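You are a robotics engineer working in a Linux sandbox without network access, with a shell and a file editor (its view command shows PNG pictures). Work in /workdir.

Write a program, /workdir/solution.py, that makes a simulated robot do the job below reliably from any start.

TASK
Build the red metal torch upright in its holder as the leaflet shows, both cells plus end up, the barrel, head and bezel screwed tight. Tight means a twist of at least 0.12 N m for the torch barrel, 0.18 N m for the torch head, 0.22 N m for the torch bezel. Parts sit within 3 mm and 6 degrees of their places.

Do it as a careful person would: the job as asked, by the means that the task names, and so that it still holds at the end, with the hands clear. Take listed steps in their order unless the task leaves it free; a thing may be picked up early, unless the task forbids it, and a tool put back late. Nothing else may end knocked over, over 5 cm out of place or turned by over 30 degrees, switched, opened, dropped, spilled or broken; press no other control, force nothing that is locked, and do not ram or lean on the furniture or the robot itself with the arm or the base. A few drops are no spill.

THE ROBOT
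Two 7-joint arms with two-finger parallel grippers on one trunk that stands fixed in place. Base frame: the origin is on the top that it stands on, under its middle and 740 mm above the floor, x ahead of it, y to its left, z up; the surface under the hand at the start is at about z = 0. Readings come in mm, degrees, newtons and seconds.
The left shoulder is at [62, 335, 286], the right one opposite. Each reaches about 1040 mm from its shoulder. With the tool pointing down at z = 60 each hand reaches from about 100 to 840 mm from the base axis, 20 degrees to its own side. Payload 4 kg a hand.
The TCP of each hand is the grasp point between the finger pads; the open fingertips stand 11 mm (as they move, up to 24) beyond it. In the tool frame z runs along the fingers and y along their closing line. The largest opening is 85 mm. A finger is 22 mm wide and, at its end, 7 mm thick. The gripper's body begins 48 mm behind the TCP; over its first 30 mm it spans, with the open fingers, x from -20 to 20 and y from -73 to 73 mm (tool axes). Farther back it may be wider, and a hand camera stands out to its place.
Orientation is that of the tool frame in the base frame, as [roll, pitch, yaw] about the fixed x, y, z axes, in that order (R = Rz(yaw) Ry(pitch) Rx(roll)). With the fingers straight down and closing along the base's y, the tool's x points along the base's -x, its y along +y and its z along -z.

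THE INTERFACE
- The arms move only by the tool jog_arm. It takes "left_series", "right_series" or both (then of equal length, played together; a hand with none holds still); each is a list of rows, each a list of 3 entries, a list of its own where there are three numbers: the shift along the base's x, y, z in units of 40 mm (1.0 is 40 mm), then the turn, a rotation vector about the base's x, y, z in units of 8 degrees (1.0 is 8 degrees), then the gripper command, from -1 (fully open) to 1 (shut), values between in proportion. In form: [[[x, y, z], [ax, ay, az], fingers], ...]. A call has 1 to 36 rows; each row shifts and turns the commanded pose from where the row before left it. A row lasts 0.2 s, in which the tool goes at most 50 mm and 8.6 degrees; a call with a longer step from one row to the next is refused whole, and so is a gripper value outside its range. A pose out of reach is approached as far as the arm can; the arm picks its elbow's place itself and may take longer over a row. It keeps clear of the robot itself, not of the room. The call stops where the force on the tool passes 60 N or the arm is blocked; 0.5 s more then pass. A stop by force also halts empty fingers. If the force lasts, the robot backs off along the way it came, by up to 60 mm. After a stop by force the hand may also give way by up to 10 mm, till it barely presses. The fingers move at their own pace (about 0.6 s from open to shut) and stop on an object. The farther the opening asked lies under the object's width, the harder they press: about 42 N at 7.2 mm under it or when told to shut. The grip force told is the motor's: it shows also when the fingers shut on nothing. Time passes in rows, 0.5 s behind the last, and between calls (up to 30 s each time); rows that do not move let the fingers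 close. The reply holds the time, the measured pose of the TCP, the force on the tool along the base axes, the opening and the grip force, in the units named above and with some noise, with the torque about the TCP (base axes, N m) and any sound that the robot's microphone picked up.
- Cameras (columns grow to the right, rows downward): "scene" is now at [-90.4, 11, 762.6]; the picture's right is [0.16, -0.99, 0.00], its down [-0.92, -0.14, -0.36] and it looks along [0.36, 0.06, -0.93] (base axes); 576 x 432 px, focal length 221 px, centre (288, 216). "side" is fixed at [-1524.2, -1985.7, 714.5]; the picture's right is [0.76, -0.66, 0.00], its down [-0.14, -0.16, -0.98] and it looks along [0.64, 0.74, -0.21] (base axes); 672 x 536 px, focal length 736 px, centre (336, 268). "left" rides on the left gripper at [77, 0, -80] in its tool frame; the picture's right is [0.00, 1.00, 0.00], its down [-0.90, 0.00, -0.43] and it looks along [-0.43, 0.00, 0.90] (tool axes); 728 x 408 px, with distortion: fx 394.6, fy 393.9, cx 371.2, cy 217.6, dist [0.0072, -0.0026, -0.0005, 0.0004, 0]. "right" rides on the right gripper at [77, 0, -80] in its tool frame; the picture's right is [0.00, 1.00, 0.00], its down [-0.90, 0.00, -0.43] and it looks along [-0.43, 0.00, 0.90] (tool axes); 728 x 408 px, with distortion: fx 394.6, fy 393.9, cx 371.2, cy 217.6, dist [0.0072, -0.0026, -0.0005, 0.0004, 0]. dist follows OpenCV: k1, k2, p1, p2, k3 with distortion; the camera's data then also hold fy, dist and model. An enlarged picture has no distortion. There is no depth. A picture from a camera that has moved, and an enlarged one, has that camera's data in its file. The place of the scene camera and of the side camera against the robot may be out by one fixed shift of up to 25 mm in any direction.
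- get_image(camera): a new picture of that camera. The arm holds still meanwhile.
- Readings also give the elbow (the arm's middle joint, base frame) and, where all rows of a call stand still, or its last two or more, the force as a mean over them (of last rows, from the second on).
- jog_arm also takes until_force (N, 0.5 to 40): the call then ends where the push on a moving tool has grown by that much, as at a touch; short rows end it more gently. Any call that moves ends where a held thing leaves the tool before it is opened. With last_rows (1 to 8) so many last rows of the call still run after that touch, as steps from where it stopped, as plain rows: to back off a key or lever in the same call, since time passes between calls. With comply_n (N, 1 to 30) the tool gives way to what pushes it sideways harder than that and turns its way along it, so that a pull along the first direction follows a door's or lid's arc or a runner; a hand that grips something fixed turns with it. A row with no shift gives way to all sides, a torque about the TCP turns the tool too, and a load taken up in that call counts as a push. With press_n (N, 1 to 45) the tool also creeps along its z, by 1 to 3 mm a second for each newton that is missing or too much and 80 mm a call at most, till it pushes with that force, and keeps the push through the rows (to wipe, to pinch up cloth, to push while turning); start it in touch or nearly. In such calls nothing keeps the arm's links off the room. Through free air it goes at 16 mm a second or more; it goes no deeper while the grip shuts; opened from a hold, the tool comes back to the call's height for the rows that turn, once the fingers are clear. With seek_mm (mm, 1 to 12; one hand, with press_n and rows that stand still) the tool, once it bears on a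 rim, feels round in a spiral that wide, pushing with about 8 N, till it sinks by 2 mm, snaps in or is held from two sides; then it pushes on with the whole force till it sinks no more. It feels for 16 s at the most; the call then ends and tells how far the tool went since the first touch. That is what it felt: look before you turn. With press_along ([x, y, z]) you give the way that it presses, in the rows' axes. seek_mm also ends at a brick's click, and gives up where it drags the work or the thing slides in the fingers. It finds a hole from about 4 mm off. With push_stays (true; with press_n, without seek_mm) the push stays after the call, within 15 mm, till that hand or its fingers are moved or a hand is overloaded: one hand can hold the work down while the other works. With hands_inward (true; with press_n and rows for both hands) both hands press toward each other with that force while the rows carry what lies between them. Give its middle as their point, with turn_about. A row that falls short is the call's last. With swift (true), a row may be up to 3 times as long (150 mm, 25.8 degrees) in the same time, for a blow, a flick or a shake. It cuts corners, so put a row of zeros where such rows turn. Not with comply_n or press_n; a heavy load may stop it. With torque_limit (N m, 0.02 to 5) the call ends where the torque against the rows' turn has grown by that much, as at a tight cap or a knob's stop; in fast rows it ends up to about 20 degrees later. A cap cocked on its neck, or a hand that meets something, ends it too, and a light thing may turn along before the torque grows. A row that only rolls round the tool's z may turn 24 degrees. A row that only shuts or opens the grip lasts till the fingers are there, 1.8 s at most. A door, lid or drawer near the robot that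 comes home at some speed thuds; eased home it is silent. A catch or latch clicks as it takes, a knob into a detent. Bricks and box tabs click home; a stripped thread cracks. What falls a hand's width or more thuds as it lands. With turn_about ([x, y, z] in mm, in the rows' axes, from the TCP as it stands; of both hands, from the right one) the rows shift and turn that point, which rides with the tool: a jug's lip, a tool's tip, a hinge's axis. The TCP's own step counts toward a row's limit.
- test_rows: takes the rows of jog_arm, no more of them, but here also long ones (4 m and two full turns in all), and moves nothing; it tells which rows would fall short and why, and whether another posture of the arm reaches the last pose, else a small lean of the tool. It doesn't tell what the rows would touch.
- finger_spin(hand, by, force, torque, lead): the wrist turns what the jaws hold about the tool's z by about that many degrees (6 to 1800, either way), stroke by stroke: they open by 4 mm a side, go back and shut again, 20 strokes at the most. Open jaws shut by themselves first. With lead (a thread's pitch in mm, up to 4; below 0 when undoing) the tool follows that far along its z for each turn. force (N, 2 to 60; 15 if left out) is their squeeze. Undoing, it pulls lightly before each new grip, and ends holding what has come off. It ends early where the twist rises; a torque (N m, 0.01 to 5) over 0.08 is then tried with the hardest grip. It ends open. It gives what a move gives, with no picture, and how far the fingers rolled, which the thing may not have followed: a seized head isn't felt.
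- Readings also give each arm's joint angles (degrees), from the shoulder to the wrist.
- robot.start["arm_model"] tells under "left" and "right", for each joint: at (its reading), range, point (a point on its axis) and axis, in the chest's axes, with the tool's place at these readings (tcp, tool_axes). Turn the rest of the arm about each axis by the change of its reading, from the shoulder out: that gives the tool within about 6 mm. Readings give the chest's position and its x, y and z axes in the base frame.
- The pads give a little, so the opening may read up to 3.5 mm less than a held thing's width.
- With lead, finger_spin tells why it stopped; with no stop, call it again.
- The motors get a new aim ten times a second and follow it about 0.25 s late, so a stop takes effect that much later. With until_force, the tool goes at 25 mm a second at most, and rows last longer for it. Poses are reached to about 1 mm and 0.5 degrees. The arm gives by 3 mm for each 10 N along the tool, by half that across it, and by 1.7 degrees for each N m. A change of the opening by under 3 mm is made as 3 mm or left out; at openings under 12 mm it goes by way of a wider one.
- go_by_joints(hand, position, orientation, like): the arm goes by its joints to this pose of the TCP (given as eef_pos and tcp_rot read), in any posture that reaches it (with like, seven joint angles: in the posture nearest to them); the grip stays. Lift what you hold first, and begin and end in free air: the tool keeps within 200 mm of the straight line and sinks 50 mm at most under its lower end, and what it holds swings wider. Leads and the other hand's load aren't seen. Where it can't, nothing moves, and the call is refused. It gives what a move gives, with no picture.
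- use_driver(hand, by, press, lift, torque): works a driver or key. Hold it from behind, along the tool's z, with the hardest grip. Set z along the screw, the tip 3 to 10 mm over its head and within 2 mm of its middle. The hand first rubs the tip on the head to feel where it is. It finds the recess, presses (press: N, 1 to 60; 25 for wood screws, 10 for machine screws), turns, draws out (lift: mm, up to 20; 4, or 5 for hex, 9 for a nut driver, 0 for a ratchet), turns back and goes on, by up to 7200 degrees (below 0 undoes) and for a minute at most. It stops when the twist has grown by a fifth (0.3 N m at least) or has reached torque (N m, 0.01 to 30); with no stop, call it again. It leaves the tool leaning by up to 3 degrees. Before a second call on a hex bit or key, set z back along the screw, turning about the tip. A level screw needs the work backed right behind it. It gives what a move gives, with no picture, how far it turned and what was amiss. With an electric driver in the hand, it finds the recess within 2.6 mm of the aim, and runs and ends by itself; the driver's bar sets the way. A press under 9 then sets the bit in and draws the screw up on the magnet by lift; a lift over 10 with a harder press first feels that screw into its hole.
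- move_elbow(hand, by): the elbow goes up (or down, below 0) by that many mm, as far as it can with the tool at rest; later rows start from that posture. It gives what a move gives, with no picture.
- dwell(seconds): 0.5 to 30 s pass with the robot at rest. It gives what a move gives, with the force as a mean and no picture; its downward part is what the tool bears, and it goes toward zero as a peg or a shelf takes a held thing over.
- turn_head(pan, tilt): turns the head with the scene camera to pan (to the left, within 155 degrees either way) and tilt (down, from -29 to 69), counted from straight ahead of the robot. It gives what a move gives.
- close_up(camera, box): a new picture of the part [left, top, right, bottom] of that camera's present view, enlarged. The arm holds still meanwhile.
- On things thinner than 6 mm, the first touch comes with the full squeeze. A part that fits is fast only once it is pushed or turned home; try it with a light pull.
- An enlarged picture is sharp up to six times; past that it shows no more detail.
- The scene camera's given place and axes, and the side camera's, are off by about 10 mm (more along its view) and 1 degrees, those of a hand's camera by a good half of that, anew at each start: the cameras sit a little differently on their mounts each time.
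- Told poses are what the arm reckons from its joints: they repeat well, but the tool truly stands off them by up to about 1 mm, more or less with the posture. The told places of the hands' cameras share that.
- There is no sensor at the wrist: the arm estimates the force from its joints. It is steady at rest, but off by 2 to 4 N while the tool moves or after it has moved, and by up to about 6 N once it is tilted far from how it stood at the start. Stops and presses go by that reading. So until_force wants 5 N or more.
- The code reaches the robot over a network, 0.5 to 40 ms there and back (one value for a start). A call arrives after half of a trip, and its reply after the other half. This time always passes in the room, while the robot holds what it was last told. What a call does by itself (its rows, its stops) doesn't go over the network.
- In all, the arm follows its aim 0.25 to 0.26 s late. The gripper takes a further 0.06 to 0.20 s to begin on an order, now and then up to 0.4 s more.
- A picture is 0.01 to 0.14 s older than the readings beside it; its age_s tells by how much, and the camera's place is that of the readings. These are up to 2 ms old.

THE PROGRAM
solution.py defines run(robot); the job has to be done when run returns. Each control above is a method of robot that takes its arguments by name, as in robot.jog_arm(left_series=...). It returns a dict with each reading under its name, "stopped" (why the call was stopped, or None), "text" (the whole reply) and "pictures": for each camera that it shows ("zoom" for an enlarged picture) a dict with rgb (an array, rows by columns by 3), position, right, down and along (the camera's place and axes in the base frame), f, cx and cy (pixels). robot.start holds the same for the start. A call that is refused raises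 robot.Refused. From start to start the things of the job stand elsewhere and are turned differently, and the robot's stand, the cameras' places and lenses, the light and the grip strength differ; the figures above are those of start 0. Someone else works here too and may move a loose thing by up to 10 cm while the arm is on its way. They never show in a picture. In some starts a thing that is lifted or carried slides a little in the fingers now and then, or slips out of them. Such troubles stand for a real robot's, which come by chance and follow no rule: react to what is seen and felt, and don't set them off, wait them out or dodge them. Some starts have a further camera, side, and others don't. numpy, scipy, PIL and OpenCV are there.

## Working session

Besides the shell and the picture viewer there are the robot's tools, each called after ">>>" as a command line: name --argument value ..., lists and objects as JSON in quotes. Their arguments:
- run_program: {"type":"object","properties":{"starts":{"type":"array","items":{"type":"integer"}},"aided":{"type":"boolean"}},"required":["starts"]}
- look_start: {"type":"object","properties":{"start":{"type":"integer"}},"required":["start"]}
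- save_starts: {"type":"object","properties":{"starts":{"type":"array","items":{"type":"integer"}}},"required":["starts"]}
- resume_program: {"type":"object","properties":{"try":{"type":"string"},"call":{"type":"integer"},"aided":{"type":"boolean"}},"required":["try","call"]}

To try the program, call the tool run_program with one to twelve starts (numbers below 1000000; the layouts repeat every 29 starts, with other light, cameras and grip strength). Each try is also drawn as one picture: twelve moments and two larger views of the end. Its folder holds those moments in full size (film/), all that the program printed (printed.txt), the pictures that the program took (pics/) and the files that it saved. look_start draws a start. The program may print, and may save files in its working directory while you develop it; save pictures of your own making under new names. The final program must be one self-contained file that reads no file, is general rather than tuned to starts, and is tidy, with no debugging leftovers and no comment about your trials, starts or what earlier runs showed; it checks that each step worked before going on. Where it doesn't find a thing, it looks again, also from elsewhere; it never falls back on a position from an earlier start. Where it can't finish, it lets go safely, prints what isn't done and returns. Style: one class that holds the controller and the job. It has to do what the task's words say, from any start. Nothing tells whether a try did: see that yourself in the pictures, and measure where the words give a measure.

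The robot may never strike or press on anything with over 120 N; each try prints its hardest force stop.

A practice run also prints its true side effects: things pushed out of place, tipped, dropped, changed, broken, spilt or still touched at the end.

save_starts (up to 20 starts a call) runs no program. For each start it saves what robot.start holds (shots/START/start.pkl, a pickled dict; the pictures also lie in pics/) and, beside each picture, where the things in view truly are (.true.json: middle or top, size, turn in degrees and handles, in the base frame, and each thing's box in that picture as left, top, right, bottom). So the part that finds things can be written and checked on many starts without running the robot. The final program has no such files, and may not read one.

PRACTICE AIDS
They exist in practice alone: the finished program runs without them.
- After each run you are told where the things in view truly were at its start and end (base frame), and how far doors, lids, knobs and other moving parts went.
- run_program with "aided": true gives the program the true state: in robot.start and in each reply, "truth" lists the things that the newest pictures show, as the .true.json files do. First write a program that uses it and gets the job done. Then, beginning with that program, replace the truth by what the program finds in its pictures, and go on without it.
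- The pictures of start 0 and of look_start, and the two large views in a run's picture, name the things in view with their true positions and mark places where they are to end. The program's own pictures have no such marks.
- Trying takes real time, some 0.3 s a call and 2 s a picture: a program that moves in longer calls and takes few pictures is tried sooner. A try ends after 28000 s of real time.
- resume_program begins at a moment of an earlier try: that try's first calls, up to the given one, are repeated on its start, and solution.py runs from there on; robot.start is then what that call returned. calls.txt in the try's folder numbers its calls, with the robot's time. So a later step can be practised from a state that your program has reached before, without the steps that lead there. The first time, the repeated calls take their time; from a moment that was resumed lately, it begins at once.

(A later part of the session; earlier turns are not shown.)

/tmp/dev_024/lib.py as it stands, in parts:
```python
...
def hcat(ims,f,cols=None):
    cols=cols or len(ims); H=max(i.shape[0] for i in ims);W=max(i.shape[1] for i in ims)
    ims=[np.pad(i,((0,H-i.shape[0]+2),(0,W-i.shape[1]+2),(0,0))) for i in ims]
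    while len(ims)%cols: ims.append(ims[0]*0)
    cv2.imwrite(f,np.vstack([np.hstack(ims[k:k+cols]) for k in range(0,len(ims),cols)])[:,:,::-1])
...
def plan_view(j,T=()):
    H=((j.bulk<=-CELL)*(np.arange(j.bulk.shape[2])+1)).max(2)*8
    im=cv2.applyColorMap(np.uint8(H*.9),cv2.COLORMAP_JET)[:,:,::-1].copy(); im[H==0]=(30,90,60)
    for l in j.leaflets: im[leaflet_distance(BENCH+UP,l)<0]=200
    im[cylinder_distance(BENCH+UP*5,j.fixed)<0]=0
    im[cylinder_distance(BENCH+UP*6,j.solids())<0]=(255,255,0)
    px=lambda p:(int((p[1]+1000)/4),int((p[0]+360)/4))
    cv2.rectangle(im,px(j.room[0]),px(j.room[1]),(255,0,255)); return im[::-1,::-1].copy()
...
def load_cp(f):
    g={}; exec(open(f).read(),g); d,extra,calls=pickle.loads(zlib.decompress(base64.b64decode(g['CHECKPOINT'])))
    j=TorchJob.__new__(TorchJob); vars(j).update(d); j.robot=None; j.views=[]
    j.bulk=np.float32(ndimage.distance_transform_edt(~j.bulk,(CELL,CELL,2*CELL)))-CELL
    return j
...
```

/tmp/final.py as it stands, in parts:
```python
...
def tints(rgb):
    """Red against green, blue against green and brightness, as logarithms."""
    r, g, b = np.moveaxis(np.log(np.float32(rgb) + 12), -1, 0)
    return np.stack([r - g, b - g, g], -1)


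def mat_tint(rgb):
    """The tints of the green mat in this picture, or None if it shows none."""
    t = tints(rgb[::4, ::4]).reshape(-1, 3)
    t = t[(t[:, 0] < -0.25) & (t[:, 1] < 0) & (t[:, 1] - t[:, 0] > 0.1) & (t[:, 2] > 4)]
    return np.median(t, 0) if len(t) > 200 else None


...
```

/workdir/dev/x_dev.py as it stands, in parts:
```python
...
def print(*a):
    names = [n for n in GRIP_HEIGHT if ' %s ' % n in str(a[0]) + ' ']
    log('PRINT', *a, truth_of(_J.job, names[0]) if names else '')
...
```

```bash
cd /workdir; cat dev/p3a_find.py; sed -n 1,255p dev/p3_vis.py
```

```text
# ---------------------------------------------------------------- finding the parts by their colours

PITCH = 1.5
PLANE = 12.0
# For each material: its tints against the mat's, and how widely they spread.
COLOURS = {
    "m": ((0.02, 0.01, -0.15), (0.06, 0.04, 0.30)),  # mat
    "b": ((0.23, 0.24, -0.20), (0.09, 0.05, 0.25)),  # blue
    "n": ((0.00, 0.18, -0.45), (0.25, 0.08, 0.35)),  # navy
    "c": ((0.49, 0.10, 0.35), (0.05, 0.04, 0.28)),  # cream
    "k": ((0.20, 0.09, -1.40), (0.20, 0.09, 0.45)),  # black
    "w": ((0.46, 0.16, 0.35), (0.05, 0.04, 0.25)),  # white
    "g": ((0.58, -0.30, 0.20), (0.12, 0.28, 0.30)),  # gold
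    "r": ((1.60, 0.16, -1.05), (0.40, 0.08, 0.38)),  # red
    "l": ((0.32, 0.13, 0.10), (0.04, 0.03, 0.10)),  # clear
    "o": ((0.40, -0.45, -0.35), (0.25, 0.35, 0.40)),  # gold that mirrors the mat
    "x": ((0.44, 0.15, 0.05), (0.07, 0.04, 0.40)),  # silver
}


def evidence(rgb, tint):
    """For each material, how much likelier it makes these colours than mat or clutter do (a logarithm)."""
    t, odds = tints(rgb) - tint, {}
    for material, (mean, spread) in COLOURS.items():
        off = ((t - np.float32(mean)) / np.float32(spread)) ** 2
        odds[material] = np.minimum(np.exp(-0.5 * off.sum(-1)) * 0.15 / np.prod(spread), 8)
    # Red metal may mirror or lie in deep shade; gold and the lens may shine.
    odds["r"] = np.maximum(odds["r"], 5 * ((t[..., 0] > 0.62) & (np.abs(t[..., 1] - 0.13) < 0.19)))
    odds["g"] = np.maximum(odds["g"], 8 * (rgb[..., :2].min(-1) > 240))
    odds["l"] = np.maximum(odds["l"], odds["x"] / 4)
    return np.log((0.3 + np.array([odds[material] for material in MATERIALS])) / (1 + odds["m"] / 2))


def likeness(picture, thing, tint, others=()):
    """The mean evidence that the colours in the picture give for the thing at its pose."""
    ball = np.random.default_rng(0).uniform(-1, 1, (1500, 3)) * [RADIUS[thing.name], RADIUS[thing.name], HEIGHT[thing.name] / 2]
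    points = on_axis(thing, 0.5) + ball @ thing.R.T
    pixels, materials = project(picture, points), pierce(thing, picture.at[None], unit(points - picture.at))
    seen = (materials > 0) & in_frame(picture, pixels) & ~screened(picture.at, points, picture.screens)
    for other in others:
        seen &= pierce(other, points, unit(picture.at - points)) == 0
    if seen.sum() < 30:
        return 0.0
    return evidence(sample(picture.rgb, pixels[None, seen])[0], tint)[materials[seen], np.arange(seen.sum())].mean()


def resting(name, lie, spin, middle=(0, 0, 0)):
    """A part on the bench with its axis turned from upright by lie, toward the heading spin."""
    R = turns(UP, spin) @ turns([0, 1, 0], lie)
    height = abs(R[2, 2]) * HEIGHT[name] / 2 + np.sin(np.radians(lie)) * WIDTH[name] / 2
    return thing_at(name, np.array([middle[0], middle[1], height]) - R[:, 2] * HEIGHT[name] / 2, R)


def spins(name, lie):
    sides = PIECES[name][0].sides
    return range(0, 360 if lie % 180 else 180 if name == "holder" else 360 // sides if sides else 1, 15)


@functools.lru_cache(maxsize=None)
def stencil(name, lie, spin, slant, height):
    """A resting part and a rim of mat round it, seen from above its x axis and cast on the level PLANE.

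    Gives a sample of places (in steps of PITCH), their materials, and the area that each stands for."""
    thing = resting(name, lie, spin)
    eye = height * np.array([np.tan(np.radians(slant)), 0, 1])
    middle = eye + (on_axis(thing, 0.5) - eye) * (height - PLANE) / (height - on_axis(thing, 0.5)[2])
    pitch = PITCH * (2 if span(name) > 40 else 1)
    steps = np.arange(-1, 1, pitch / (1.5 * span(name) + 8)) * (1.5 * span(name) + 8)
    places = np.c_[tuple(grid(steps, steps, [0]))] + middle
    met = pierce(thing, eye[None], unit(places - eye), 0.9)
    away = pitch * ndimage.distance_transform_edt(met.reshape(len(steps), -1) == 0).ravel()
    chosen = np.random.default_rng(0).permutation(np.flatnonzero((away == 0) | (np.abs(away - 5.2) < 3)))
    return places[chosen[:600], :2] / PITCH, met[chosen[:600]].astype(int), pitch ** 2 * max(len(chosen) / 600, 1)


def spot_things(picture, kinds):
    """The resting parts of these kinds (name, lie) that the picture shows.

    Each has a 'fit', the mean evidence on it, lessened where its colours go on beyond it."""
    tint, reach = mat_tint(picture.rgb), picture.at[2]
    if tint is None:
        return []
    steps = np.arange(-reach - 120, reach + 120, PITCH)
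    plane = np.stack(np.meshgrid(picture.at[0] + steps, picture.at[1] + steps, [PLANE], indexing="ij"), -1)[:, :, 0]
    pixels = project(picture, plane)
    shown = in_frame(picture, pixels, 2)
    coarse = shown[::3, ::3].copy()
    coarse[coarse] = ~screened(picture.at, plane[::3, ::3][coarse], picture.screens + [0, 0, 0, 2])
    shown &= np.kron(coarse, np.ones((3, 3), bool))[:len(steps), :len(steps)]
    rgb = sample(cv2.GaussianBlur(picture.rgb, (0, 0), 0.3 * picture.focal[0] / reach + 0.1), pixels)[shown]
    odds, mat = np.zeros((len(MATERIALS),) + shown.shape, np.float32), np.zeros(shown.shape, np.float32)
    odds[:, shown], mat[shown] = evidence(rgb, tint), is_mat(tints(rgb) - tint)
    away = plane[..., :2] - picture.at[:2]
    seeds = (cv2.blur(shown - mat, (35, 35)) > 0.12) & (cv2.blur(mat, (75, 75)) > 0.08) & shown
    seeds = 2 * np.argwhere((seeds & (np.linalg.norm(away, axis=2) < reach))[::2, ::2])
    tiles = (seeds // int(reach / 8 / PITCH)) @ [1000, 1]
    height, found = int(1.3 ** round(np.log(reach) / np.log(1.3))), []
    for tile in np.unique(tiles):
        cells = seeds[tiles == tile] @ [len(steps), 1]
        x, y = -away.reshape(-1, 2)[cells].mean(0)
        azimuth, slant = np.degrees(np.arctan2(y, x)), np.degrees(np.arctan2(np.hypot(x, y), reach))
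        turn = turns(UP, azimuth)[:2, :2].T
        for name, lie in kinds:
            tried = []
            for spin in spins(name, lie):
                places, materials, area = stencil(name, lie, spin, 5 * round(slant / 5), height)
                offsets = np.round(places @ turn).astype(int) @ [len(steps), 1]
                weights, index = np.where(materials, 1, 0.4), offsets + materials * shown.size
                few = cells[np.argsort(-odds.take(cells[:, None] + index[:50], mode="clip") @ weights[:50])[:10]]
                scores = odds.take(few[:, None] + index, mode="clip") @ weights * area
                tried.append((scores.max(), spin, few[scores.argmax()], offsets, materials))
            score, spin, cell, offsets, materials = max(tried, key=lambda entry: entry[0])
            body, rim, materials = cell + offsets[materials > 0], cell + offsets[materials == 0], materials[materials > 0]
            seen = shown.take(body, mode="clip").mean()
            fit = odds.take(body + materials * shown.size, mode="clip").mean() / max(seen, 0.8)
            if fit > 0.4 and seen > 0.6 and mat.take(rim, mode="clip").mean() > 0.25:
                thing = resting(name, lie, spin + azimuth, plane.reshape(-1, 3)[cell])
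                found.append((score, changed(thing, fit=fit), body, rim, np.bincount(materials) / len(body)))
    claimed, kept = np.zeros(shown.shape, bool), []
    for _, thing, body, rim, shares in sorted(found, key=lambda entry: -entry[0]):
        if claimed.take(body, mode="clip").mean() < 0.4:
            own = np.zeros(shown.shape, np.uint8)
            own.put(body, 1, mode="clip")
            claimed |= (cv2.morphologyEx(own, cv2.MORPH_CLOSE, disc(4)) > 0) & (odds[np.flatnonzero(shares)].max(0) > 0)
            alike = odds[np.flatnonzero(shares > 0.25)].max(0) > 0.3
            kept.append((thing, rim[(alike | ~shown).take(rim, mode="clip")], len(rim)))
    return [changed(thing, fit=thing.fit * (1 - (1 - 0.6 * claimed.take(beyond, mode="clip")).sum() / count) ** 2)
            for thing, beyond, count in kept]


def shows(picture, thing):
    """Whether the thing's place is in the picture, unscreened and seen steeply enough to be spotted."""
    middle = on_axis(thing, 0.5)
    return bool(in_frame(picture, project(picture, middle), 20) and unit(picture.at - middle)[2] > 0.73
                and not screened(picture.at, middle[None], picture.screens + [0, 0, 0, 3])[0])


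def apart(a, b):
    return np.linalg.norm((on_axis(a, 0.5) - on_axis(b, 0.5))[:2])


def gather(pictures, kinds):
    """The parts that the pictures agree on, surest first; 'fit' is the mean over the pictures that show their place."""
    groups = []
    for thing in sorted((t for picture in pictures for t in spot_things(picture, kinds)), key=lambda t: -t.fit):
        group = next((g for g in groups if g[0].name == thing.name and apart(g[0], thing) < 22
                      and g[0].R[:, 2] @ thing.R[:, 2] > 0.9), None)
        groups.append([thing]) if group is None else group.append(thing)
    things = []
    for group in groups:
        fits, chances = [t.fit for t in group], sum(shows(picture, group[0]) for picture in pictures)
        shift = np.average([on_axis(t, 0.5) for t in group], 0, fits) - on_axis(group[0], 0.5)
        things.append(changed(group[0], at=group[0].at + shift, fit=sum(fits) / (max(chances, len(fits)) + 0.5)))
    return sorted(things, key=lambda t: -t.fit)


AS_LAID_OUT = [(name, 0) for name in PIECES] + [("barrel", 90)]


# ---------------------------------------------------------------- the bench

CELL = 4.0
TALLEST = 280.0
BENCH = np.stack(np.meshgrid(np.arange(-360, 720, CELL), np.arange(-1000, 1000, CELL), [0.0], indexing="ij"), -1)[:, :, 0]
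LEVELS = np.arange(0, TALLEST, 2 * CELL)
LEAFLET = Record(half=210.0, deep=193.0, slope=np.radians(54))


def bench_view(picture):
    """For each cell of the bench: whether the picture shows it, whether as bare mat and whether as paper."""
    pixels, tint = project(picture, BENCH), mat_tint(picture.rgb)
    shown = in_frame(picture, pixels, 3) & (tint is not None)
    shown[shown] = ~screened(picture.at, BENCH[shown], picture.screens + [0, 0, 0, 3])
    t = sample(tints(picture.rgb) - (0 if tint is None else tint), pixels)
    return shown, shown & is_mat(t), shown & (np.abs(t[..., :2] - (0.47, 0.12)).max(-1) < 0.1) & (t[..., 2] > -0.1)


def find_leaflets(bare, paper):
    """The leaflets' lower edges, from the share of pictures that show each cell as mat and as paper.

    Each is given as its middle and axes: toward its back, along the edge, up."""
    side, found = np.float32(paper - bare), []
    offsets = np.stack(np.meshgrid(*[np.arange(-62, 63) * CELL] * 2, [0.0], indexing="ij"), -1)[:, :, 0]
    best, heading = np.full(side.shape, -1.0), np.zeros(side.shape)
    for yaw in range(360):
        back, along, _ = np.moveaxis(offsets @ turns(UP, yaw), -1, 0)
        within = np.abs(along) < LEAFLET.half
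        edge = np.clip(back / CELL, -1, 1) * (np.abs(back) < 14) * within
        ends = np.where(within, 1, -1) * (np.abs(np.abs(along) - LEAFLET.half) < 24) * (np.abs(back - 10) < 10)
        kernel = 0.7 * edge / np.abs(edge).sum() + 0.3 * ends / np.abs(ends).sum()
        score = cv2.filter2D(side, -1, np.float32(kernel), borderType=cv2.BORDER_CONSTANT)
        heading[score > best], best = yaw, np.maximum(best, score)
    while best.max() > 0.55:
        cell = np.unravel_index(best.argmax(), best.shape)
        found.append(Record(at=BENCH[cell], R=turns(UP, heading[cell]), fit=best.max()))
        best[np.linalg.norm(BENCH - BENCH[cell], axis=-1) < 1.8 * LEAFLET.half] = 0
    return found


def leaflet_distance(points, leaflet):
    """Signed distance to the wedge under a leaflet, or a little less."""
    back, along, up = np.moveaxis((points - leaflet.at) @ leaflet.R, -1, 0)
    face = up * np.cos(LEAFLET.slope) - back * np.sin(LEAFLET.slope)
    sides = np.stack([face, np.abs(along) - LEAFLET.half, back - LEAFLET.deep])
    return np.maximum(np.hypot(*np.maximum(sides[:2], 0)) + np.minimum(sides.max(0), 0), sides[2])


# ---------------------------------------------------------------- the parts and their shapes

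MATERIALS = "mbnckwgrlox"
GRAIN = 0.25


def outline(sides, profile, stretch=1.0):
    """One piece of a part: a round or many-sided section along a profile 'radius,height,material ...'.

    The profile runs outward along the foot, up the outside and inward over the top. A capital
    material marks a corner of the profile that shows as a reliable edge."""
    rows = [row.split(",") for row in profile.split()]
    corners, materials = np.array([row[:2] for row in rows], float), [row[2] for row in rows]
    dots = np.int32(np.round(corners / GRAIN))
    skin = np.zeros(dots.max(0)[::-1] + 2, np.uint8)
    solid = cv2.fillPoly(skin.copy(), [dots], 1)
    for a, b, material in zip(dots.tolist(), dots[1:].tolist(), materials):
        cv2.line(skin, a, b, MATERIALS.index(material.lower()))
    depth, nearest = ndimage.distance_transform_edt(skin == 0, return_indices=True)
    return Record(sides=sides, stretch=stretch, corners=corners, materials=materials,
                  chart=solid * (depth > 0) * skin[tuple(nearest)])


PIECES = {
    "holder": [outline(4, "0,0,b 37,0,b 37,7.5,B 0,7.5,b", 54 / 37),
               outline(6, "16.4,8,c 26,8,C 26,22,C 17.6,22,C 16.4,20.3,c 16.4,8,c")],
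    "peg": [outline(4, "0,0,c 28,0,c 28,7.5,C 0,7.5,c"), outline(0, "0,7.5,c 12.8,7.5,c 12.8,24,c 11.3,28,c 0,28,c")],
    "cap": [outline(6, "0,0,k 16,0,K 16,22,K 0,22,k"),
            outline(0, "0,22,x 13.2,22,x 13.2,29.6,w 12,31,W 6,31,G 0,31,g")],
    "barrel": [outline(0, "13.7,0,r 16,0,R 16,24,r 16.5,24,r 16.5,80,r 16,80,r 16,106,X 15.3,106,x 15.3,114,r "
                          "14.5,116,R 13.7,116,R 13.7,0,r")],
    "cell": [outline(0, "0,0,w 13.1,0,N 13.1,32,W 13.1,47.7,w 12.4,48.5,W 3.3,48.5,w 3.3,50,w 0,50,w")],
    "led": [outline(0, "0,0,g 12.6,0,o 13.3,1,o 13.3,6,o 14.6,6,o 14.6,11.4,G 13.9,12,g 10.1,12.3,W 2.8,12.3,g "
                       "2.3,14,g 0,14,g")],
    "head": [outline(0, "15.7,0,k 19,0,K 19.3,13,k 19,13,k 23.5,29,k 23.5,32,k 22.2,32.5,x 22.1,40,K 21.4,42,K "
                        "19.9,42,K 18,28,k 10,20,k 15.7,18,k 15.7,0,k")],
    "reflector": [outline(0, "4,0,x 10,0,x 17.5,18,x 18.5,20,x 21.65,20,x 21.65,23,W 17.4,23,X 4,2,x 4,0,x")],
    "lens": [outline(0, "0,0,l 15.5,0,l 17,5,l 21.7,5,L 21.7,10,L 0,10,l")],
    "bezel": [outline(0, "22.5,0,r 25.5,0,R 25.8,13,r 25.5,16.5,r 24.3,20,R 19,20,R 19,17,r 22.5,17,r 22.5,0,r")],
}
HEIGHT = {name: max(piece.corners[:, 1].max() for piece in pieces) for name, pieces in PIECES.items()}
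WIDTH = {name: 2 * pieces[0].corners[:, 0].max() for name, pieces in PIECES.items()}
RADIUS = {**{name: width / 2 for name, width in WIDTH.items()}, "holder": 65.5, "peg": 39.6, "cap": 18.5}


def thing_at(name, at, R=np.eye(3)):
    """A part with the middle of its foot at this place and its axis along the third column of R."""
    return Record(name=name, at=np.array(at, float), R=np.array(R))


def changed(record, **fields):
    return Record(**{**vars(record), **fields})


def on_axis(thing, share):
    return thing.at + thing.R[:, 2] * HEIGHT[thing.name] * share


def span(name):
    """The radius of a ball round the part's middle that holds it."""
    return np.hypot(RADIUS[name], HEIGHT[name] / 2)


def thing_cylinders(thing):
    """Cylinders that take up the thing's room."""
    found = []
    for piece in PIECES[thing.name]:
        (_, foot), (r, top) = piece.corners.min(0), piece.corners.max(0)
        posts = [(0, 0, top, r * (1.15 if piece.sides == 6 else 1))]
        if piece.sides == 4:
            long, bolts = r * piece.stretch, 4 * (thing.name == "holder")
            posts = [(0, s * (long - r), top, r) for s in (-1, 1)]
            posts += [(x, y, top + bolts, 11) for x in (10 - r, r - 10) for y in (10 - long, long - 10)]
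        found += [cylinder(thing.at + thing.R @ (x, y, foot), thing.at + thing.R @ (x, y, z), radius)
                  for x, y, z, radius in posts]
    return found


def section(piece, count):
    """Points round a piece of radius 1, and the level outward normals there."""
    a = (np.arange(count) + 0.5) * 2 * np.pi / count
    face = np.round(a * piece.sides / (2 * np.pi)) * 2 * np.pi / piece.sides if piece.sides else a
    points = np.c_[np.cos(a), piece.stretch * np.sin(a), 0 * a] / np.cos(a - face)[:, None]
    return points, np.c_[np.cos(face), np.sin(face), 0 * a]


def pierce(thing, origins, directions, stride=0.6):
    """The material that each ray meets first in the thing; 0 where it misses."""
    origins, directions = np.float32((origins - thing.at) @ thing.R), np.float32(directions @ thing.R)
    nearest = (([0, 0, HEIGHT[thing.name] / 2] - origins) * directions).sum(1, keepdims=True)
    along = np.float32(np.maximum(nearest + np.arange(-span(thing.name), span(thing.name), stride), 0.8))
    x, y, z = (origins[..., [k]] + along * directions[:, [k]] for k in range(3))
    met = np.zeros(x.shape, np.uint8)
    for piece in PIECES[thing.name]:
        faces = np.arange(piece.sides // 2) * 2 * np.pi / max(piece.sides, 1)
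        r = np.max([np.abs(np.cos(a) * x + np.sin(a) / piece.stretch * y) for a in faces], 0) if piece.sides else np.hypot(x, y)
        met = np.maximum(met, cv2.remap(piece.chart, np.float32(r / GRAIN), z / GRAIN, cv2.INTER_NEAREST))
    return met[np.arange(len(met)), (met > 0).argmax(1)]


def edges(thing, picture, others=()):
    """Points on the thing's edges that the picture shows and the edges' directions, in the thing's frame."""
    eye = (picture.at - thing.at) @ thing.R
    points, directions = [], []
    for piece in PIECES[thing.name]:
        ring, out = section(piece, 72)
        rises = unit(np.diff(piece.corners, axis=0))
        for k, ((r, z), material) in enumerate(zip(piece.corners, piece.materials)):
            if material.isupper():
                rim = r * ring + z * UP
                seen = np.any([((eye - rim) * (rise[1] * out - rise[0] * UP)).sum(1) > 0
                               for rise in rises[max(k - 1, 0):k + 1]], 0)
                points.append(rim[seen])
                directions.append(np.cross(UP, out[seen]))
            if k < len(rises) and not piece.sides and rises[k, 1] > 0.5 and piece.corners[k + 1, 1] > z + 3:
                end = piece.corners[k + 1]
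                lean = (r + (eye[2] - z) * rises[k, 0] / rises[k, 1]) / (np.hypot(*eye[:2]) + 1e-6)
                for turn in (-np.arccos(lean), np.arccos(lean)) if abs(lean) < 1 else ():
                    side = turns(UP, np.degrees(turn)) @ unit(eye * [1, 1, 0])
                    length = (end[1] - z) * np.hypot(*unit(eye - z * UP)[:2])
                    line = np.linspace(piece.corners[k], end, int(length / 1.5) + 3)[1:-1]
                    points.append(line[:, :1] * side + line[:, 1:] * UP)
                    directions.append(np.tile(rises[k, 0] * side + rises[k, 1] * UP, (len(line), 1)))
    points, directions = np.vstack(points), np.vstack(directions)
    placed = points @ thing.R.T + thing.at
    seen = in_frame(picture, project(picture, placed), 3) & ~screened(picture.at, placed, picture.screens)
    for solid in (thing, *others):
        seen &= pierce(solid, placed, unit(picture.at - placed)) == 0
    return points[seen], directions[seen]


def nudged(thing, x, frame=np.eye(3)):
    """The thing shifted along and turned about the frame's axes, round its top."""
    turn, top = Rotation.from_rotvec(frame @ x[3:], degrees=True).as_matrix(), on_axis(thing, 1)
    return changed(thing, at=top + turn @ (thing.at - top) + frame @ x[:3], R=turn @ thing.R)


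def spun(thing, degrees):
    """The thing turned about the vertical through its middle."""
    turn, middle = turns(UP, degrees), on_axis(thing, 0.5)
    return changed(thing, at=middle + turn @ (thing.at - middle), R=turn @ thing.R)


def misses(camera, thing, match):
    """How far the thing's edges lie from the matched ones, softened for outliers, in units of their scatter."""
    pixels = project(camera, match.points @ thing.R.T + thing.at)
    miss = ((pixels - match.pixels) * match.normals).sum(1) / match.scatter
    return miss / (1 + miss ** 2) ** 0.25


def fit_edges(picture, thing, sigma, search=3.0, frame=np.eye(3), others=()):
    """Refines a thing's pose on its edges in the picture, sought up to search away.

    sigma holds how far it may be shifted along and turned about the frame's axes. The result is a
    copy of the thing, whose 'fit' is the share of its edges that were found."""
    points, directions = edges(thing, picture, others)
    if len(points) < 30:
        return changed(thing, fit=0.0)
    scale = picture.focal[0] / np.linalg.norm(on_axis(thing, 1) - picture.at)
    image = cv2.GaussianBlur(np.sqrt(np.float32(picture.rgb) + 4), (0, 0), max(0.6, 0.1 * scale))
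    x, sigma, step = np.zeros(6), np.array(sigma, float), max(0.3, 0.06 * scale)

    def pixels_at(y, local=points):
        pose = nudged(thing, y, frame)
        return project(picture, local @ pose.R.T + pose.at)

    def contrast(reach):
        """Edge strength across each edge point, out to reach either way."""
        pixels = pixels_at(x)
        normals = unit(pixels_at(x, points + 0.1 * directions) - pixels) @ [[0, 1], [-1, 0]]
        offsets = np.arange(-int(reach / step) - 2, int(reach / step) + 3) * step
        colours = sample(image, pixels[:, None] + offsets[:, None] * normals[:, None])
        strength = np.linalg.norm(colours[:, 4:] - colours[:, :-4], axis=2)
        return pixels, normals, offsets[2:-2], strength / (strength + 0.8)

    if search:
        pixels, normals, offsets, strength = contrast(1.6 * search * scale + 2)
        shifts = np.c_[tuple(grid(*[np.linspace(-search, search, int(8 * search) + 1) * scale] * 2))]
        index = np.clip(np.round((normals @ shifts.T - offsets[0]) / step).astype(int), 0, len(offsets) - 1)
        goal = pixels + shifts[np.take_along_axis(ndimage.maximum_filter1d(strength, 5), index, 1).sum(0).argmax()]
        x = least_squares(lambda y: np.r_[(pixels_at(y) - goal).ravel() / scale, y / sigma], x).x
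    for window in (1.5, 1.0, 0.7, 0.5, 0.4):
        reach = max(window * scale, 1.6)
        pixels, normals, offsets, strength = contrast(reach)
        peak = (strength[:, 1:-1] >= strength[:, :-2]) & (strength[:, 1:-1] >= strength[:, 2:])
        merit = peak * strength[:, 1:-1] * (1 - 0.5 * (offsets[1:-1] / reach) ** 2)
        found, offset = merit.max(1) > 0.2, offsets[1:-1][merit.argmax(1)]
        match = Record(points=points[found], pixels=(pixels + offset[:, None] * normals)[found],
                       normals=normals[found], scatter=max(0.12 * scale, 0.3))
        x = least_squares(lambda y: np.r_[misses(picture, nudged(thing, y, frame), match) / 4, y / sigma],
                          x, max_nfev=12).x
    fitted = nudged(thing, x, frame)
    strength = merit.max(1)[found] * (np.abs(misses(picture, fitted, match)) < 1.5)
    return changed(fitted, match=match, fit=np.clip((strength - 0.2) / 0.3, 0, 1).sum() / len(points))


def shifted_camera(camera, x):
    """The camera moved along and turned about its own axes."""
    return changed(camera, at=camera.at + camera.axes @ x[:3],
                   axes=camera.axes @ Rotation.from_rotvec(x[3:], degrees=True).as_matrix())


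def adjust_views(thing, sigma, frame, sightings, mount):
    """The shift of a hand's camera and the thing's pose that best explain (picture, match) pairs of it.

    sigma is as for fit_edges, and mount tells likewise how far the camera may sit from its known place."""
    spread = np.r_[mount, sigma, np.tile([0.4, 0.4, 0.4, 0.06, 0.06, 0.06], len(sightings))]

    def residuals(x):
        rows = (x * spread).reshape(-1, 6)
        pose = nudged(thing, rows[1], frame)
        return np.concatenate([x] + [misses(shifted_camera(picture, rows[0] + own), pose, match) / 4
                                     for (picture, match), own in zip(sightings, rows[2:])])

    rows = (least_squares(residuals, np.zeros(len(spread)), max_nfev=40).x * spread).reshape(-1, 6)
    return rows[0], nudged(thing, rows[1], frame)


def upright(thing):
    return thing.R[2, 2] > 0.95


def lean_of(thing):
    """The angle between the part's axis and the vertical."""
    return np.degrees(np.arccos(np.clip(thing.R[2, 2], -1, 1)))


def doubts(thing, across, rise, lean):
    """The sigma and frame for a fit of a thing whose place, height and lean are in doubt by this much."""
    if abs(thing.R[2, 2]) > 0.95:
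        return [across, across, rise, lean, lean, 5 if PIECES[thing.name][0].sides else 0.01], np.eye(3)
    return [across, across, rise, 0.01, lean, 5], turns(UP, np.degrees(np.arctan2(thing.R[1, 2], thing.R[0, 2])))


def best_fit(picture, thing, doubt, search, others):
    """The best of the edge fits that start from the poses with which the thing's own may be confused."""
    sigma, frame = doubts(thing, *doubt)
    guesses = [spun(thing, spin) for spin in (range(-28, 30, 7) if thing.name == "cap" else (0, -6, 6) if sigma[5] > 1 else (0,))]
    if not upright(thing) and search > 5:
        guesses = [changed(guess, at=guess.at + shift * guess.R[:, 2]) for guess in guesses for shift in (0, -8, 8)]
    fits = [fit_edges(picture, guess, sigma, search, frame, others) for guess in guesses]
    return fit_edges(picture, max(fits, key=lambda fit: fit.fit), sigma, 0, frame, others)


def joint_fit(pictures, thing, search, others):
    """The pose of a thing that may lean or lie high, from several pictures together."""
    seen = max((best_fit(picture, thing, (5, 2, 2), search, others) for picture in pictures), key=lambda fit: fit.fit)
    for reach, doubt in ((4, (5, 5, 5)), (1, (3, 3, 3)), (0, (0.5, 0.5, 0.2))):
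        sigma, frame = doubts(seen, *doubt)
        fits = [fit_edges(picture, seen, np.minimum(sigma, [5, 5, 2, 2, 2, 2]), reach, frame, others) for picture in pictures]
        sightings = [(picture, fit.match) for picture, fit in zip(pictures, fits) if fit.fit > 0.35]
        seen = adjust_views(seen, sigma, frame, sightings, np.full(6, 1e-3))[1]
    return changed(seen, fit=np.mean([fit.fit for fit in fits]))
```

```bash
cd /workdir; cat dev/lib.py dev/x_dev.py dev/x_run.py dev/z_final.py dev/final.py dev/build.sh; ls runs/029_start61 | head -30
```

```text
import glob, pickle, sys, time
open('/tmp/all.py','w').write(''.join(open(f).read() for f in sorted(glob.glob('/workdir/dev/p[0-9]*.py'))))
exec(compile(open('/tmp/all.py').read(),'/tmp/all.py','exec'))
sys.path.insert(0,'/workdir/dev'); import geo, os
if os.path.exists('/tmp/a.png'): os.remove('/tmp/a.png')
def log(*a): pass
def keep(*a): pass
np.set_printoptions(precision=2, suppress=True, linewidth=170)
def corrected(told,c): return Record(**{**vars(told),'told':told,'at':told.at+told.axes@c[:3],'axes':told.axes@Rotation.from_rotvec(c[3:],degrees=True).as_matrix()})
def recorrect(p,c):
    q=Record(**vars(p)); k=corrected(p.told,np.array(c,float)); q.at=k.at;q.axes=k.axes; return q
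def back(p,uv,z):
    d=np.c_[(uv-p.centre)/p.focal,np.ones(len(uv))]@p.axes.T
    return p.at+d*((z-p.at[2])/d[:,2:])
def hcat(ims,f,cols=None):
    cols=cols or len(ims); H=max(i.shape[0] for i in ims);W=max(i.shape[1] for i in ims)
    ims=[np.pad(i,((0,H-i.shape[0]+2),(0,W-i.shape[1]+2),(0,0))) for i in ims]
    while len(ims)%cols: ims.append(ims[0]*0)
    cv2.imwrite(f,np.vstack([np.hstack(ims[k:k+cols]) for k in range(0,len(ims),cols)])[:,:,::-1])
def plane(p,O,U,V,ur,vr,s,g=5,gamma=.6):
    O,U,V=map(lambda a:np.array(a,float),(O,U,V))
    u,v=np.meshgrid(np.arange(ur[0],ur[1],s),np.arange(vr[1],vr[0],-s))
    im=sample(p.rgb,project(p,O+u[...,None]*U+v[...,None]*V))
    im=(255*(im/255.)**gamma).astype(np.uint8); ov=im.copy()
    for a in np.arange(np.ceil(ur[0]/g)*g,ur[1],g): x=int(round((a-ur[0])/s)); cv2.line(ov,(x,0),(x,im.shape[0]),(255,0,255),1)
    for a in np.arange(np.ceil(vr[0]/g)*g,vr[1],g): y=int(round((vr[1]-a)/s)); cv2.line(ov,(0,y),(im.shape[1],y),(255,0,255),1)
    im=cv2.addWeighted(im,.7,ov,.3,0)
    for a in np.arange(np.ceil(ur[0]/g/2)*g*2,ur[1],g*2): cv2.putText(im,'%d'%a,(int((a-ur[0])/s)-8,10),0,.35,(255,255,0))
    for a in np.arange(np.ceil(vr[0]/g/2)*g*2,vr[1],g*2): cv2.putText(im,'%d'%a,(0,int((vr[1]-a)/s)+3),0,.35,(255,255,0))
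    return im
SHORT={'barrel peg':'peg','led holder':'led','round cell':'cell','round lens':'lens','tail cap':'cap','torch barrel':'barrel','torch bezel':'bezel','torch head':'head','wide reflector':'reflector','holder':'holder'}
def from_truth(t,name=None):
    n=SHORT[name or t['name']]; c=np.array(t['centre'],float); R=turns(UP,t.get('yaw',0)+(30 if n=='cap' else 0))
    R2=R@turns([0,1,0],t.get('tilt',0))
    if t.get('tilt',0)>45: return Record(name=n,at=c-HEIGHT[n]/2*R2[:,2],R=R2)
    return Record(name=n,at=c*[1,1,0]+(UP*8 if n=='barrel' else 0),R=R)
def overlay(p,things,crop=True,size=400,others=()):
    im=(255*(p.rgb/255.)**.7).astype(np.uint8); U=[]
    for t in things:
        P,_=edges(t,p,others); uv=project(p,P@t.R.T+t.at); U.append(uv)
    if crop:
        uv=np.vstack(U); c=(uv.max(0)+uv.min(0))/2; s=size/((uv.max(0)-uv.min(0)).max()*1.25)
        im=cv2.warpAffine(im,np.c_[s*np.eye(2),size/2-s*c],(size,size),flags=cv2.INTER_CUBIC); U=[s*(u-c)+size/2 for u in U]
    for uv in U:
        for u,v in uv: cv2.circle(im,(int(u*16),int(v*16)),14,(255,0,255),-1,cv2.LINE_AA,4)
    if things and hasattr(things[0],'fit'): cv2.putText(im,'%s %.2f'%(things[0].name,things[0].fit),(3,14),0,.5,(255,255,0))
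    return im
DATA={9:'008_start9',14:'007_start14',8:'007_start8',2:'007_start2',**{s:'010_start%d'%s for s in (0,3,11,15,17,21,23,27)}}
def views(s):
    v=pickle.load(open(f'/workdir/runs/{DATA[s]}/views.pkl','rb')); return v if isinstance(v,list) else v[0]
def true_things(s):
    T=[from_truth(t) for t in geo.truth(s) if t['name'] in SHORT]
    sh={8:400,17:600,27:300,15:50,12:400,26:400}
    return T
HOLDER={9:(175,-20),14:(175,-320),8:(175,380),2:(175,-20),0:(175,-20),3:(175,-20),11:(175,-20),15:(175,30),17:(175,580),21:(125,20),23:(175,-320),27:(175,280)}
def true_things(s):
    return [from_truth(t) for t in geo.truth(s) if t['name'] in SHORT]+[thing_at('holder',(*HOLDER[s],0))]
def show(p,found):
    im=p.rgb.copy()
    for t in found:
        P,_=edges(t,p); uv=project(p,P@t.R.T+t.at)
        for u in uv[::3]: cv2.circle(im,tuple(int(a) for a in u),0,(255,0,255),-1)
        u=project(p,on_axis(t,1)); cv2.putText(im,'%s %.1f %d'%(t.name,t.fit,t.score/100),(int(u[0])+10,int(u[1])-16),0,.4,(255,255,0))
    return im
def job(s):
    j=TorchJob(Record(start=geo.start(s))); j.stood=np.vstack([j.robot_balls(h) for h in HANDS]+[[*MAST[2][:3],70]]); j.views=views(s); return j
def plan_view(j,T=()):
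    H=((j.bulk<=-CELL)*(np.arange(j.bulk.shape[2])+1)).max(2)*8
    im=cv2.applyColorMap(np.uint8(H*.9),cv2.COLORMAP_JET)[:,:,::-1].copy(); im[H==0]=(30,90,60)
    for l in j.leaflets: im[leaflet_distance(BENCH+UP,l)<0]=200
    im[cylinder_distance(BENCH+UP*5,j.fixed)<0]=0
    im[cylinder_distance(BENCH+UP*6,j.solids())<0]=(255,255,0)
    px=lambda p:(int((p[1]+1000)/4),int((p[0]+360)/4))
    cv2.rectangle(im,px(j.room[0]),px(j.room[1]),(255,0,255)); return im[::-1,::-1].copy()
import zlib, base64
def rd(*a): return ''
def load_cp(f):
    g={}; exec(open(f).read(),g); d,extra,calls=pickle.loads(zlib.decompress(base64.b64decode(g['CHECKPOINT'])))
    j=TorchJob.__new__(TorchJob); vars(j).update(d); j.robot=None; j.views=[]
    j.bulk=np.float32(ndimage.distance_transform_edt(~j.bulk,(CELL,CELL,2*CELL)))-CELL
    return j
def kept(run,ks=None,size=300,cols=5,name=None):
    ims=[]
    for f in sorted(glob.glob(glob.glob('/workdir/runs/%s*'%run)[0]+'/k*.pkl')):
        k=int(f[-7:-4]); p,T,c,tag=pickle.load(open(f,'rb'))
        if (ks is None or c in ks) and (name is None or T[0].name==name):
            im=overlay(p,T,size=size,others=tag); cv2.putText(im,'k%d call %d'%(k,c),(3,30),0,.5,(255,255,0)); ims.append(im)
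    hcat(ims,'/tmp/a.png',min(cols,len(ims)))
def kload(run,call):
    for f in sorted(glob.glob(glob.glob('/workdir/runs/%s*'%run)[0]+'/k*.pkl')):
        p,T,c,tag=pickle.load(open(f,'rb'))
        if c==call: return p,T[0],tag
_idx={}
def kget(run,call):
    d=glob.glob('/workdir/runs/%s*'%run)[0]; fs=sorted(glob.glob(d+'/k*.pkl'),key=lambda f:int(f.split('/k')[-1][:-4]))
    lo,hi=0,len(fs)-1
    while lo<hi:
        mid=(lo+hi)//2
        if pickle.load(open(fs[mid],'rb'))[2]<call: lo=mid+1
        else: hi=mid
    p,T,c,tag=pickle.load(open(fs[lo],'rb')); return p,T[0],tag
def kshow(items,size=300,cols=4):
    ims=[]
    for run,call in items:
        p,t,tag=kget(run,call); im=overlay(p,[t],size=size,others=tag); cv2.putText(im,'%s@%d'%(run[-2:],call),(3,30),0,.5,(255,255,0)); ims.append(im)
    hcat(ims,'/tmp/a.png',cols)


# ---- dev hooks
import pickle as _pk, time as _tm, traceback as _tb, zlib as _zl, base64 as _b64
np.set_printoptions(precision=2, suppress=True, linewidth=170)
_LOG = open('log.txt', 'w'); _J = Record(job=None, calls=0, kept=0)
def log(*a):
    _LOG.write('[%d %.0f] ' % (_J.calls, _J.job.state['clock'] if _J.job else 0) + ' '.join(('%.2f' % x if isinstance(x, float) else str(x)) for x in a) + '\n'); _LOG.flush()
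_print = print
def print(*a):
    names = [n for n in GRIP_HEIGHT if ' %s ' % n in str(a[0]) + ' ']
    log('PRINT', *a, truth_of(_J.job, names[0]) if names else '')
def dump(name, obj):
    _pk.dump(obj, open(name + '.pkl', 'wb'))
def keep(picture, things, tag=()):
    _J.kept += 1
    dump('k%03d' % _J.kept, (picture, things, _J.calls, tag))
_call = TorchJob.call
def _counted(self, control, **a):
    _J.job = self; _J.calls += 1
    r = _call(self, control, **a); _J.reply = r
    if 'truth' in r: _J.truth = r['truth']
    odd = [l for l in r['text'].split('\n') if ('sound' in l or 'heard' in l or ('stopped' in l and 'as much as was asked' not in l))]
    if odd: log('!!', control, odd)
    return r
TorchJob.call = _counted
def checkpoint(j, label, **extra):
    d = {k: v for k, v in vars(j).items() if k not in ('robot', 'views', 'last')}
    if j.bulk is None: return
    d['bulk'] = j.bulk <= -CELL; d['state'] = {k: v for k, v in j.state.items() if k != 'pictures'}
    d['lens'] = {h: changed(l, rgb=0 * l.rgb) for h, l in j.lens.items()}
    open('cp_%s.txt' % label, 'w').write('CHECKPOINT = %r\n' % _b64.b64encode(_zl.compress(_pk.dumps((d, extra, _J.calls)))))
    log('checkpoint', label)
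def restore(robot):
    d, extra, _J.calls = _pk.loads(_zl.decompress(_b64.b64decode(CHECKPOINT)))
    j = TorchJob.__new__(TorchJob); vars(j).update(d); j.robot = robot; j.views = []; _J.job = j
    j.bulk = np.float32(ndimage.distance_transform_edt(~j.bulk, (CELL, CELL, 2 * CELL))) - CELL
    return j, Record(**extra)
SHORT={'barrel peg':'peg','led holder':'led','round cell':'cell','round lens':'lens','tail cap':'cap','torch barrel':'barrel','torch bezel':'bezel','torch head':'head','wide reflector':'reflector','holder':'holder'}
def from_truth(t):
    n=SHORT[t['name']]; c=np.array(t['centre'],float); R=turns(UP,t.get('yaw',0)+(30 if n=='cap' else 0))
    if t.get('tilt',0)>45:
        R=R@turns([0,1,0],t['tilt']); return Record(name=n,at=c-HEIGHT[n]/2*R[:,2],R=R)
    return Record(name=n,at=c*[1,1,0]+UP*t['foot_top_z'][0],R=R)
def rd(j, h):
    s = j.state
    return 'p %s F %s T %s w %.1f g %.1f' % (np.array(s[h + '_eef_pos']), np.array(s[h + '_wrist_force']), np.array(s[h + '_ft_torque']), s[h + '_grip_width'], s[h + '_grasp_force'])
def note(r):
    return r['stopped'], [l for l in r['text'].split('\n') if not l.startswith(('left_', 'right_', 'chest', 'head', 'clock'))]
def truth_of(j, name):
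    if 'truth' not in j.robot.start: return ''
    j.call('get_image', camera='scene')
    return [(t['centre'][:2], t['foot_top_z'][0], t['yaw'], t['tilt']) for t in _J.truth if SHORT.get(t['name']) == name]
def stack_truth(j):
    if 'truth' not in j.robot.start or j.stack[-1].turned < 940: return ''
    j.call('get_image', camera='scene')
    return [(SHORT[t['name']], t['foot_top_z'][0], t['yaw'], t['tilt']) for t in _J.truth if SHORT.get(t['name']) in ('cap', 'barrel', 'head', 'bezel') and t['foot_top_z'][0] > 5]

def thread_truth(j, part):
    if 'truth' not in j.robot.start or 0 < part.turned < 1030: return ''
    j.call('get_image', camera='scene')
    T = {SHORT[t['name']]: t['yaw'] for t in _J.truth if SHORT.get(t['name']) in ('cap', 'barrel', 'head', 'bezel') and t['foot_top_z'][0] > 5}
    first = vars(_J).setdefault('first', {}); out = []
    for a, b in (('barrel', 'cap'), ('head', 'barrel'), ('bezel', 'head')):
        if a in T and b in T:
            if a == part.name and not part.turned: first[a] = T[a] - T[b]
            if a in first: out.append('%+d' % ((first[a] - T[a] + T[b] + 180) % 360 - 180))
    return '/'.join(out)
def run(robot):
    try:
        if 'CHECKPOINT' in globals():
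            j = restore(robot)[0]
        else:
            j = TorchJob(robot); j.begin()
        j.work(); j.withdraw()
        _print("Not done: " + ", ".join(j.to_do()) if j.to_do() else "The torch is built."); log('END', j.to_do())
    except Exception:
        log(_tb.format_exc())


def run(robot):
    job = TorchJob(robot)
    job.begin()
    job.work()
    job.withdraw()
    print("Not done: " + ", ".join(job.to_do()) if job.to_do() else "The torch is built.")
"""Writes the finished program: the parts without their dev statements."""
import glob, re, sys
text = ''.join(open(f).read() for f in sorted(glob.glob('/workdir/dev/p[0-9]*.py')) + ['/workdir/dev/z_final.py'])
lines = [l for l in text.split('\n') if not (re.match(r'\s*(log|keep|checkpoint)\(', l) or l.rstrip().endswith('# dev'))]
text = re.sub(r'\n{4,}', '\n\n\n', '\n'.join(lines))
compile(text, 'solution.py', 'exec')
open(sys.argv[1] if len(sys.argv) > 1 else '/workdir/solution.py', 'w').write(text)
print(len(lines), 'lines; longest', max(map(len, lines)))
#!/bin/bash
cd /workdir/dev; cat p[0-9]*.py "$@" > ../solution.py; python3 -m py_compile ../solution.py
calls.txt
cp_103.txt
cp_104.txt
cp_105.txt
cp_106.txt
cp_116.txt
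cp_117.txt
cp_124.txt
cp_134.txt
cp_139.txt
cp_140.txt
cp_169.txt
cp_170.txt
cp_171.txt
cp_176.txt
cp_67.txt
cp_89.txt
cp_94.txt
film
film.png
k001.pkl
k002.pkl
k003.pkl
k004.pkl
k005.pkl
k006.pkl
k007.pkl
k008.pkl
log.txt
pics
```

```bash
cd /workdir/dev; cat > /tmp/t1.py <<'E'
exec(open('/workdir/dev/lib.py').read())
j=load_cp('/workdir/runs/029_start61/cp_67.txt')
for t in j.things: print(t.name,t.at,getattr(t,'fit',None))
print(j.room,j.bench,[ (l.at,l.R[:,0]) for l in j.leaflets])
im=plan_view(j); im=cv2.resize(im,None,fx=2,fy=2,interpolation=0)
j2=load_cp(sorted(glob.glob('/workdir/runs/028_start32/cp_*.txt'),key=lambda f:int(f.split('_')[-1][:-4]))[0])
for t in j2.things: print(t.name,t.at,getattr(t,'fit',None))
im2=cv2.resize(plan_view(j2),None,fx=2,fy=2,interpolation=0)
hcat([im,im2],'/tmp/a.png',1)
E
python3 /tmp/t1.py; ls /workdir/runs/029_start61/pics | head -40
```

```text
cell [250.69 227.78   0.  ] 1.0845033327738445
cell [190.68 252.78   0.  ] 1.034035764638465
bezel [271.71  14.79   0.  ] 0.8277934968539417
barrel [155.24  99.46   8.  ] 0.4921359385196069
peg [160.67  99.86   0.  ] 0.36905387876226237
holder [174.77 -20.08   0.  ] 0.3747337192865892
(array([-251.  , -548.82]), array([619.36, 428.  ])) [[ -60. -208.]
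 [ 565.  428.]] [(array([372., -16.,   0.]), array([1., 0., 0.]))]
cell [250.74 230.95   0.  ] 1.456009173910959
cell [188.54 256.36   0.  ] 1.3853154746905223
lens [  11.74 -181.16    0.  ] 1.30412626155892
led [ 137.98 -110.98    0.  ] 1.2889983881289293
reflector [ 299.32 -182.3     0.  ] 1.2501083643765822
bezel [271.41  17.8   -0.  ] 1.189743930230544
cap [  80.71 -141.44    0.  ] 1.1574947247679732
head [ 356.98 -279.44   -0.  ] 0.830409930777581
barrel [157.62 100.9    8.  ] 0.6427837972127328
peg [160.52 102.64  -0.  ] 0.4220888566849953
holder [175.69 -19.1    0.  ] 0.8048893191323672
000_left.json
000_left.png
000_right.json
000_right.png
000_scene.json
000_scene.png
000_side.json
000_side.png
002_scene.json
002_scene.png
013_left.json
013_left.png
016_left.json
016_left.png
018_left.json
018_left.png
026_right.json
026_right.png
028_right.json
028_right.png
032_right.json
032_right.png
037_right.json
037_right.png
039_right.json
039_right.png
044_zoom.json
044_zoom.png
047_zoom.json
047_zoom.png
051_zoom.json
051_zoom.png
055_zoom.json
055_zoom.png
059_zoom.json
059_zoom.png
069_zoom.json
069_zoom.png
073_zoom.json
073_zoom.png
```

View /tmp/a.png

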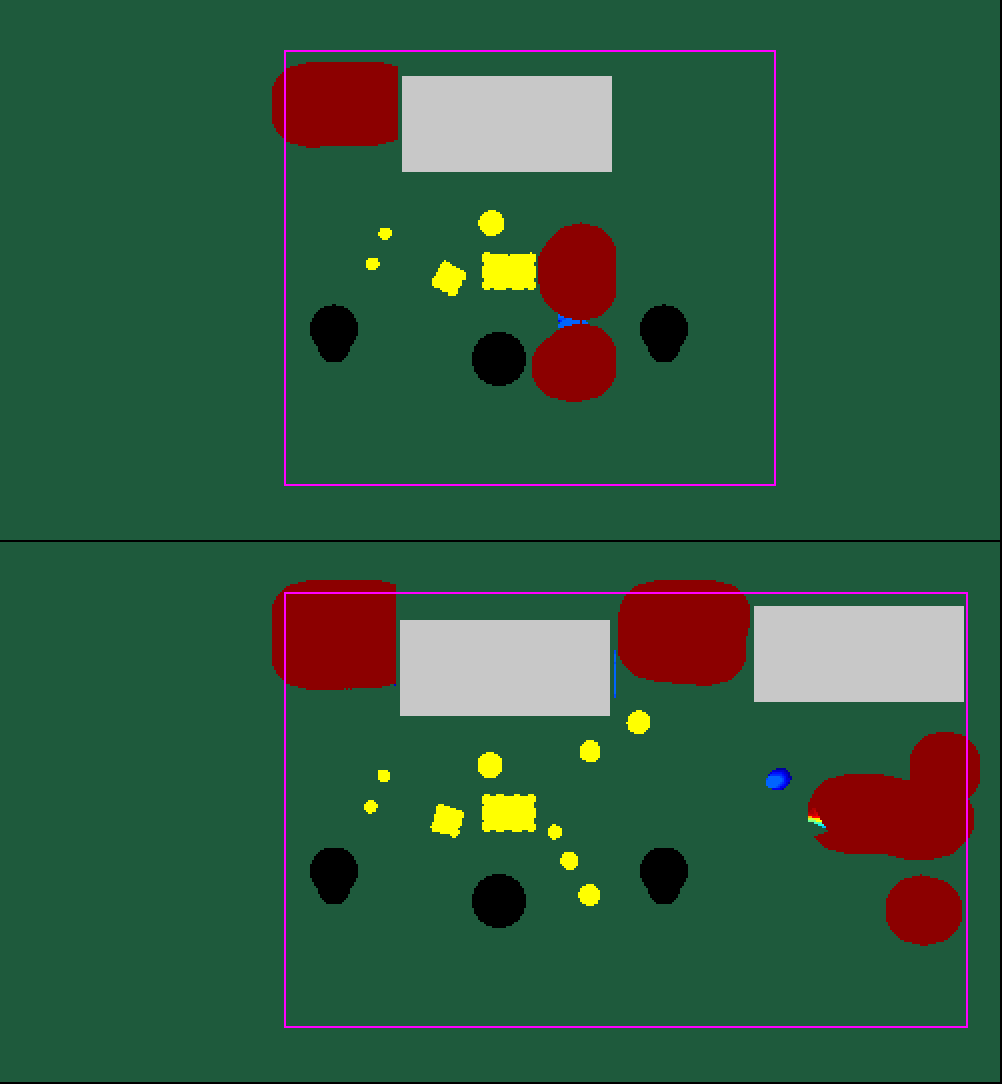

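```bash
cd /workdir/runs/029_start61/pics; cat > /tmp/t2.py <<'E'
exec(open('/workdir/dev/lib.py').read())
ims=[cv2.imread(f)[:,:,::-1] for f in ['013_left.png','016_left.png','026_right.png','028_right.png','032_right.png','037_right.png']]
for im in ims: 
    print(mat_tint(im))
    t=tints(im[::4,::4]).reshape(-1,3)
    g=t[(t[:,0]<-0.1)]
    print('   ',len(g),np.median(g,0))
hcat([cv2.resize(i,None,fx=.6,fy=.6) for i in ims],'/tmp/a.png',2)
E
python3 /tmp/t2.py
```

```text
[-0.48 -0.21  4.84]
    9195 [-0.48 -0.21  4.84]
[-0.47 -0.21  4.81]
    6979 [-0.46 -0.21  4.81]
None
    12700 [-0.32 -0.29  5.02]
None
    12265 [-0.32 -0.29  5.02]
None
    10047 [-0.34 -0.3   4.91]
None
    8764 [-0.32 -0.29  4.97]
```

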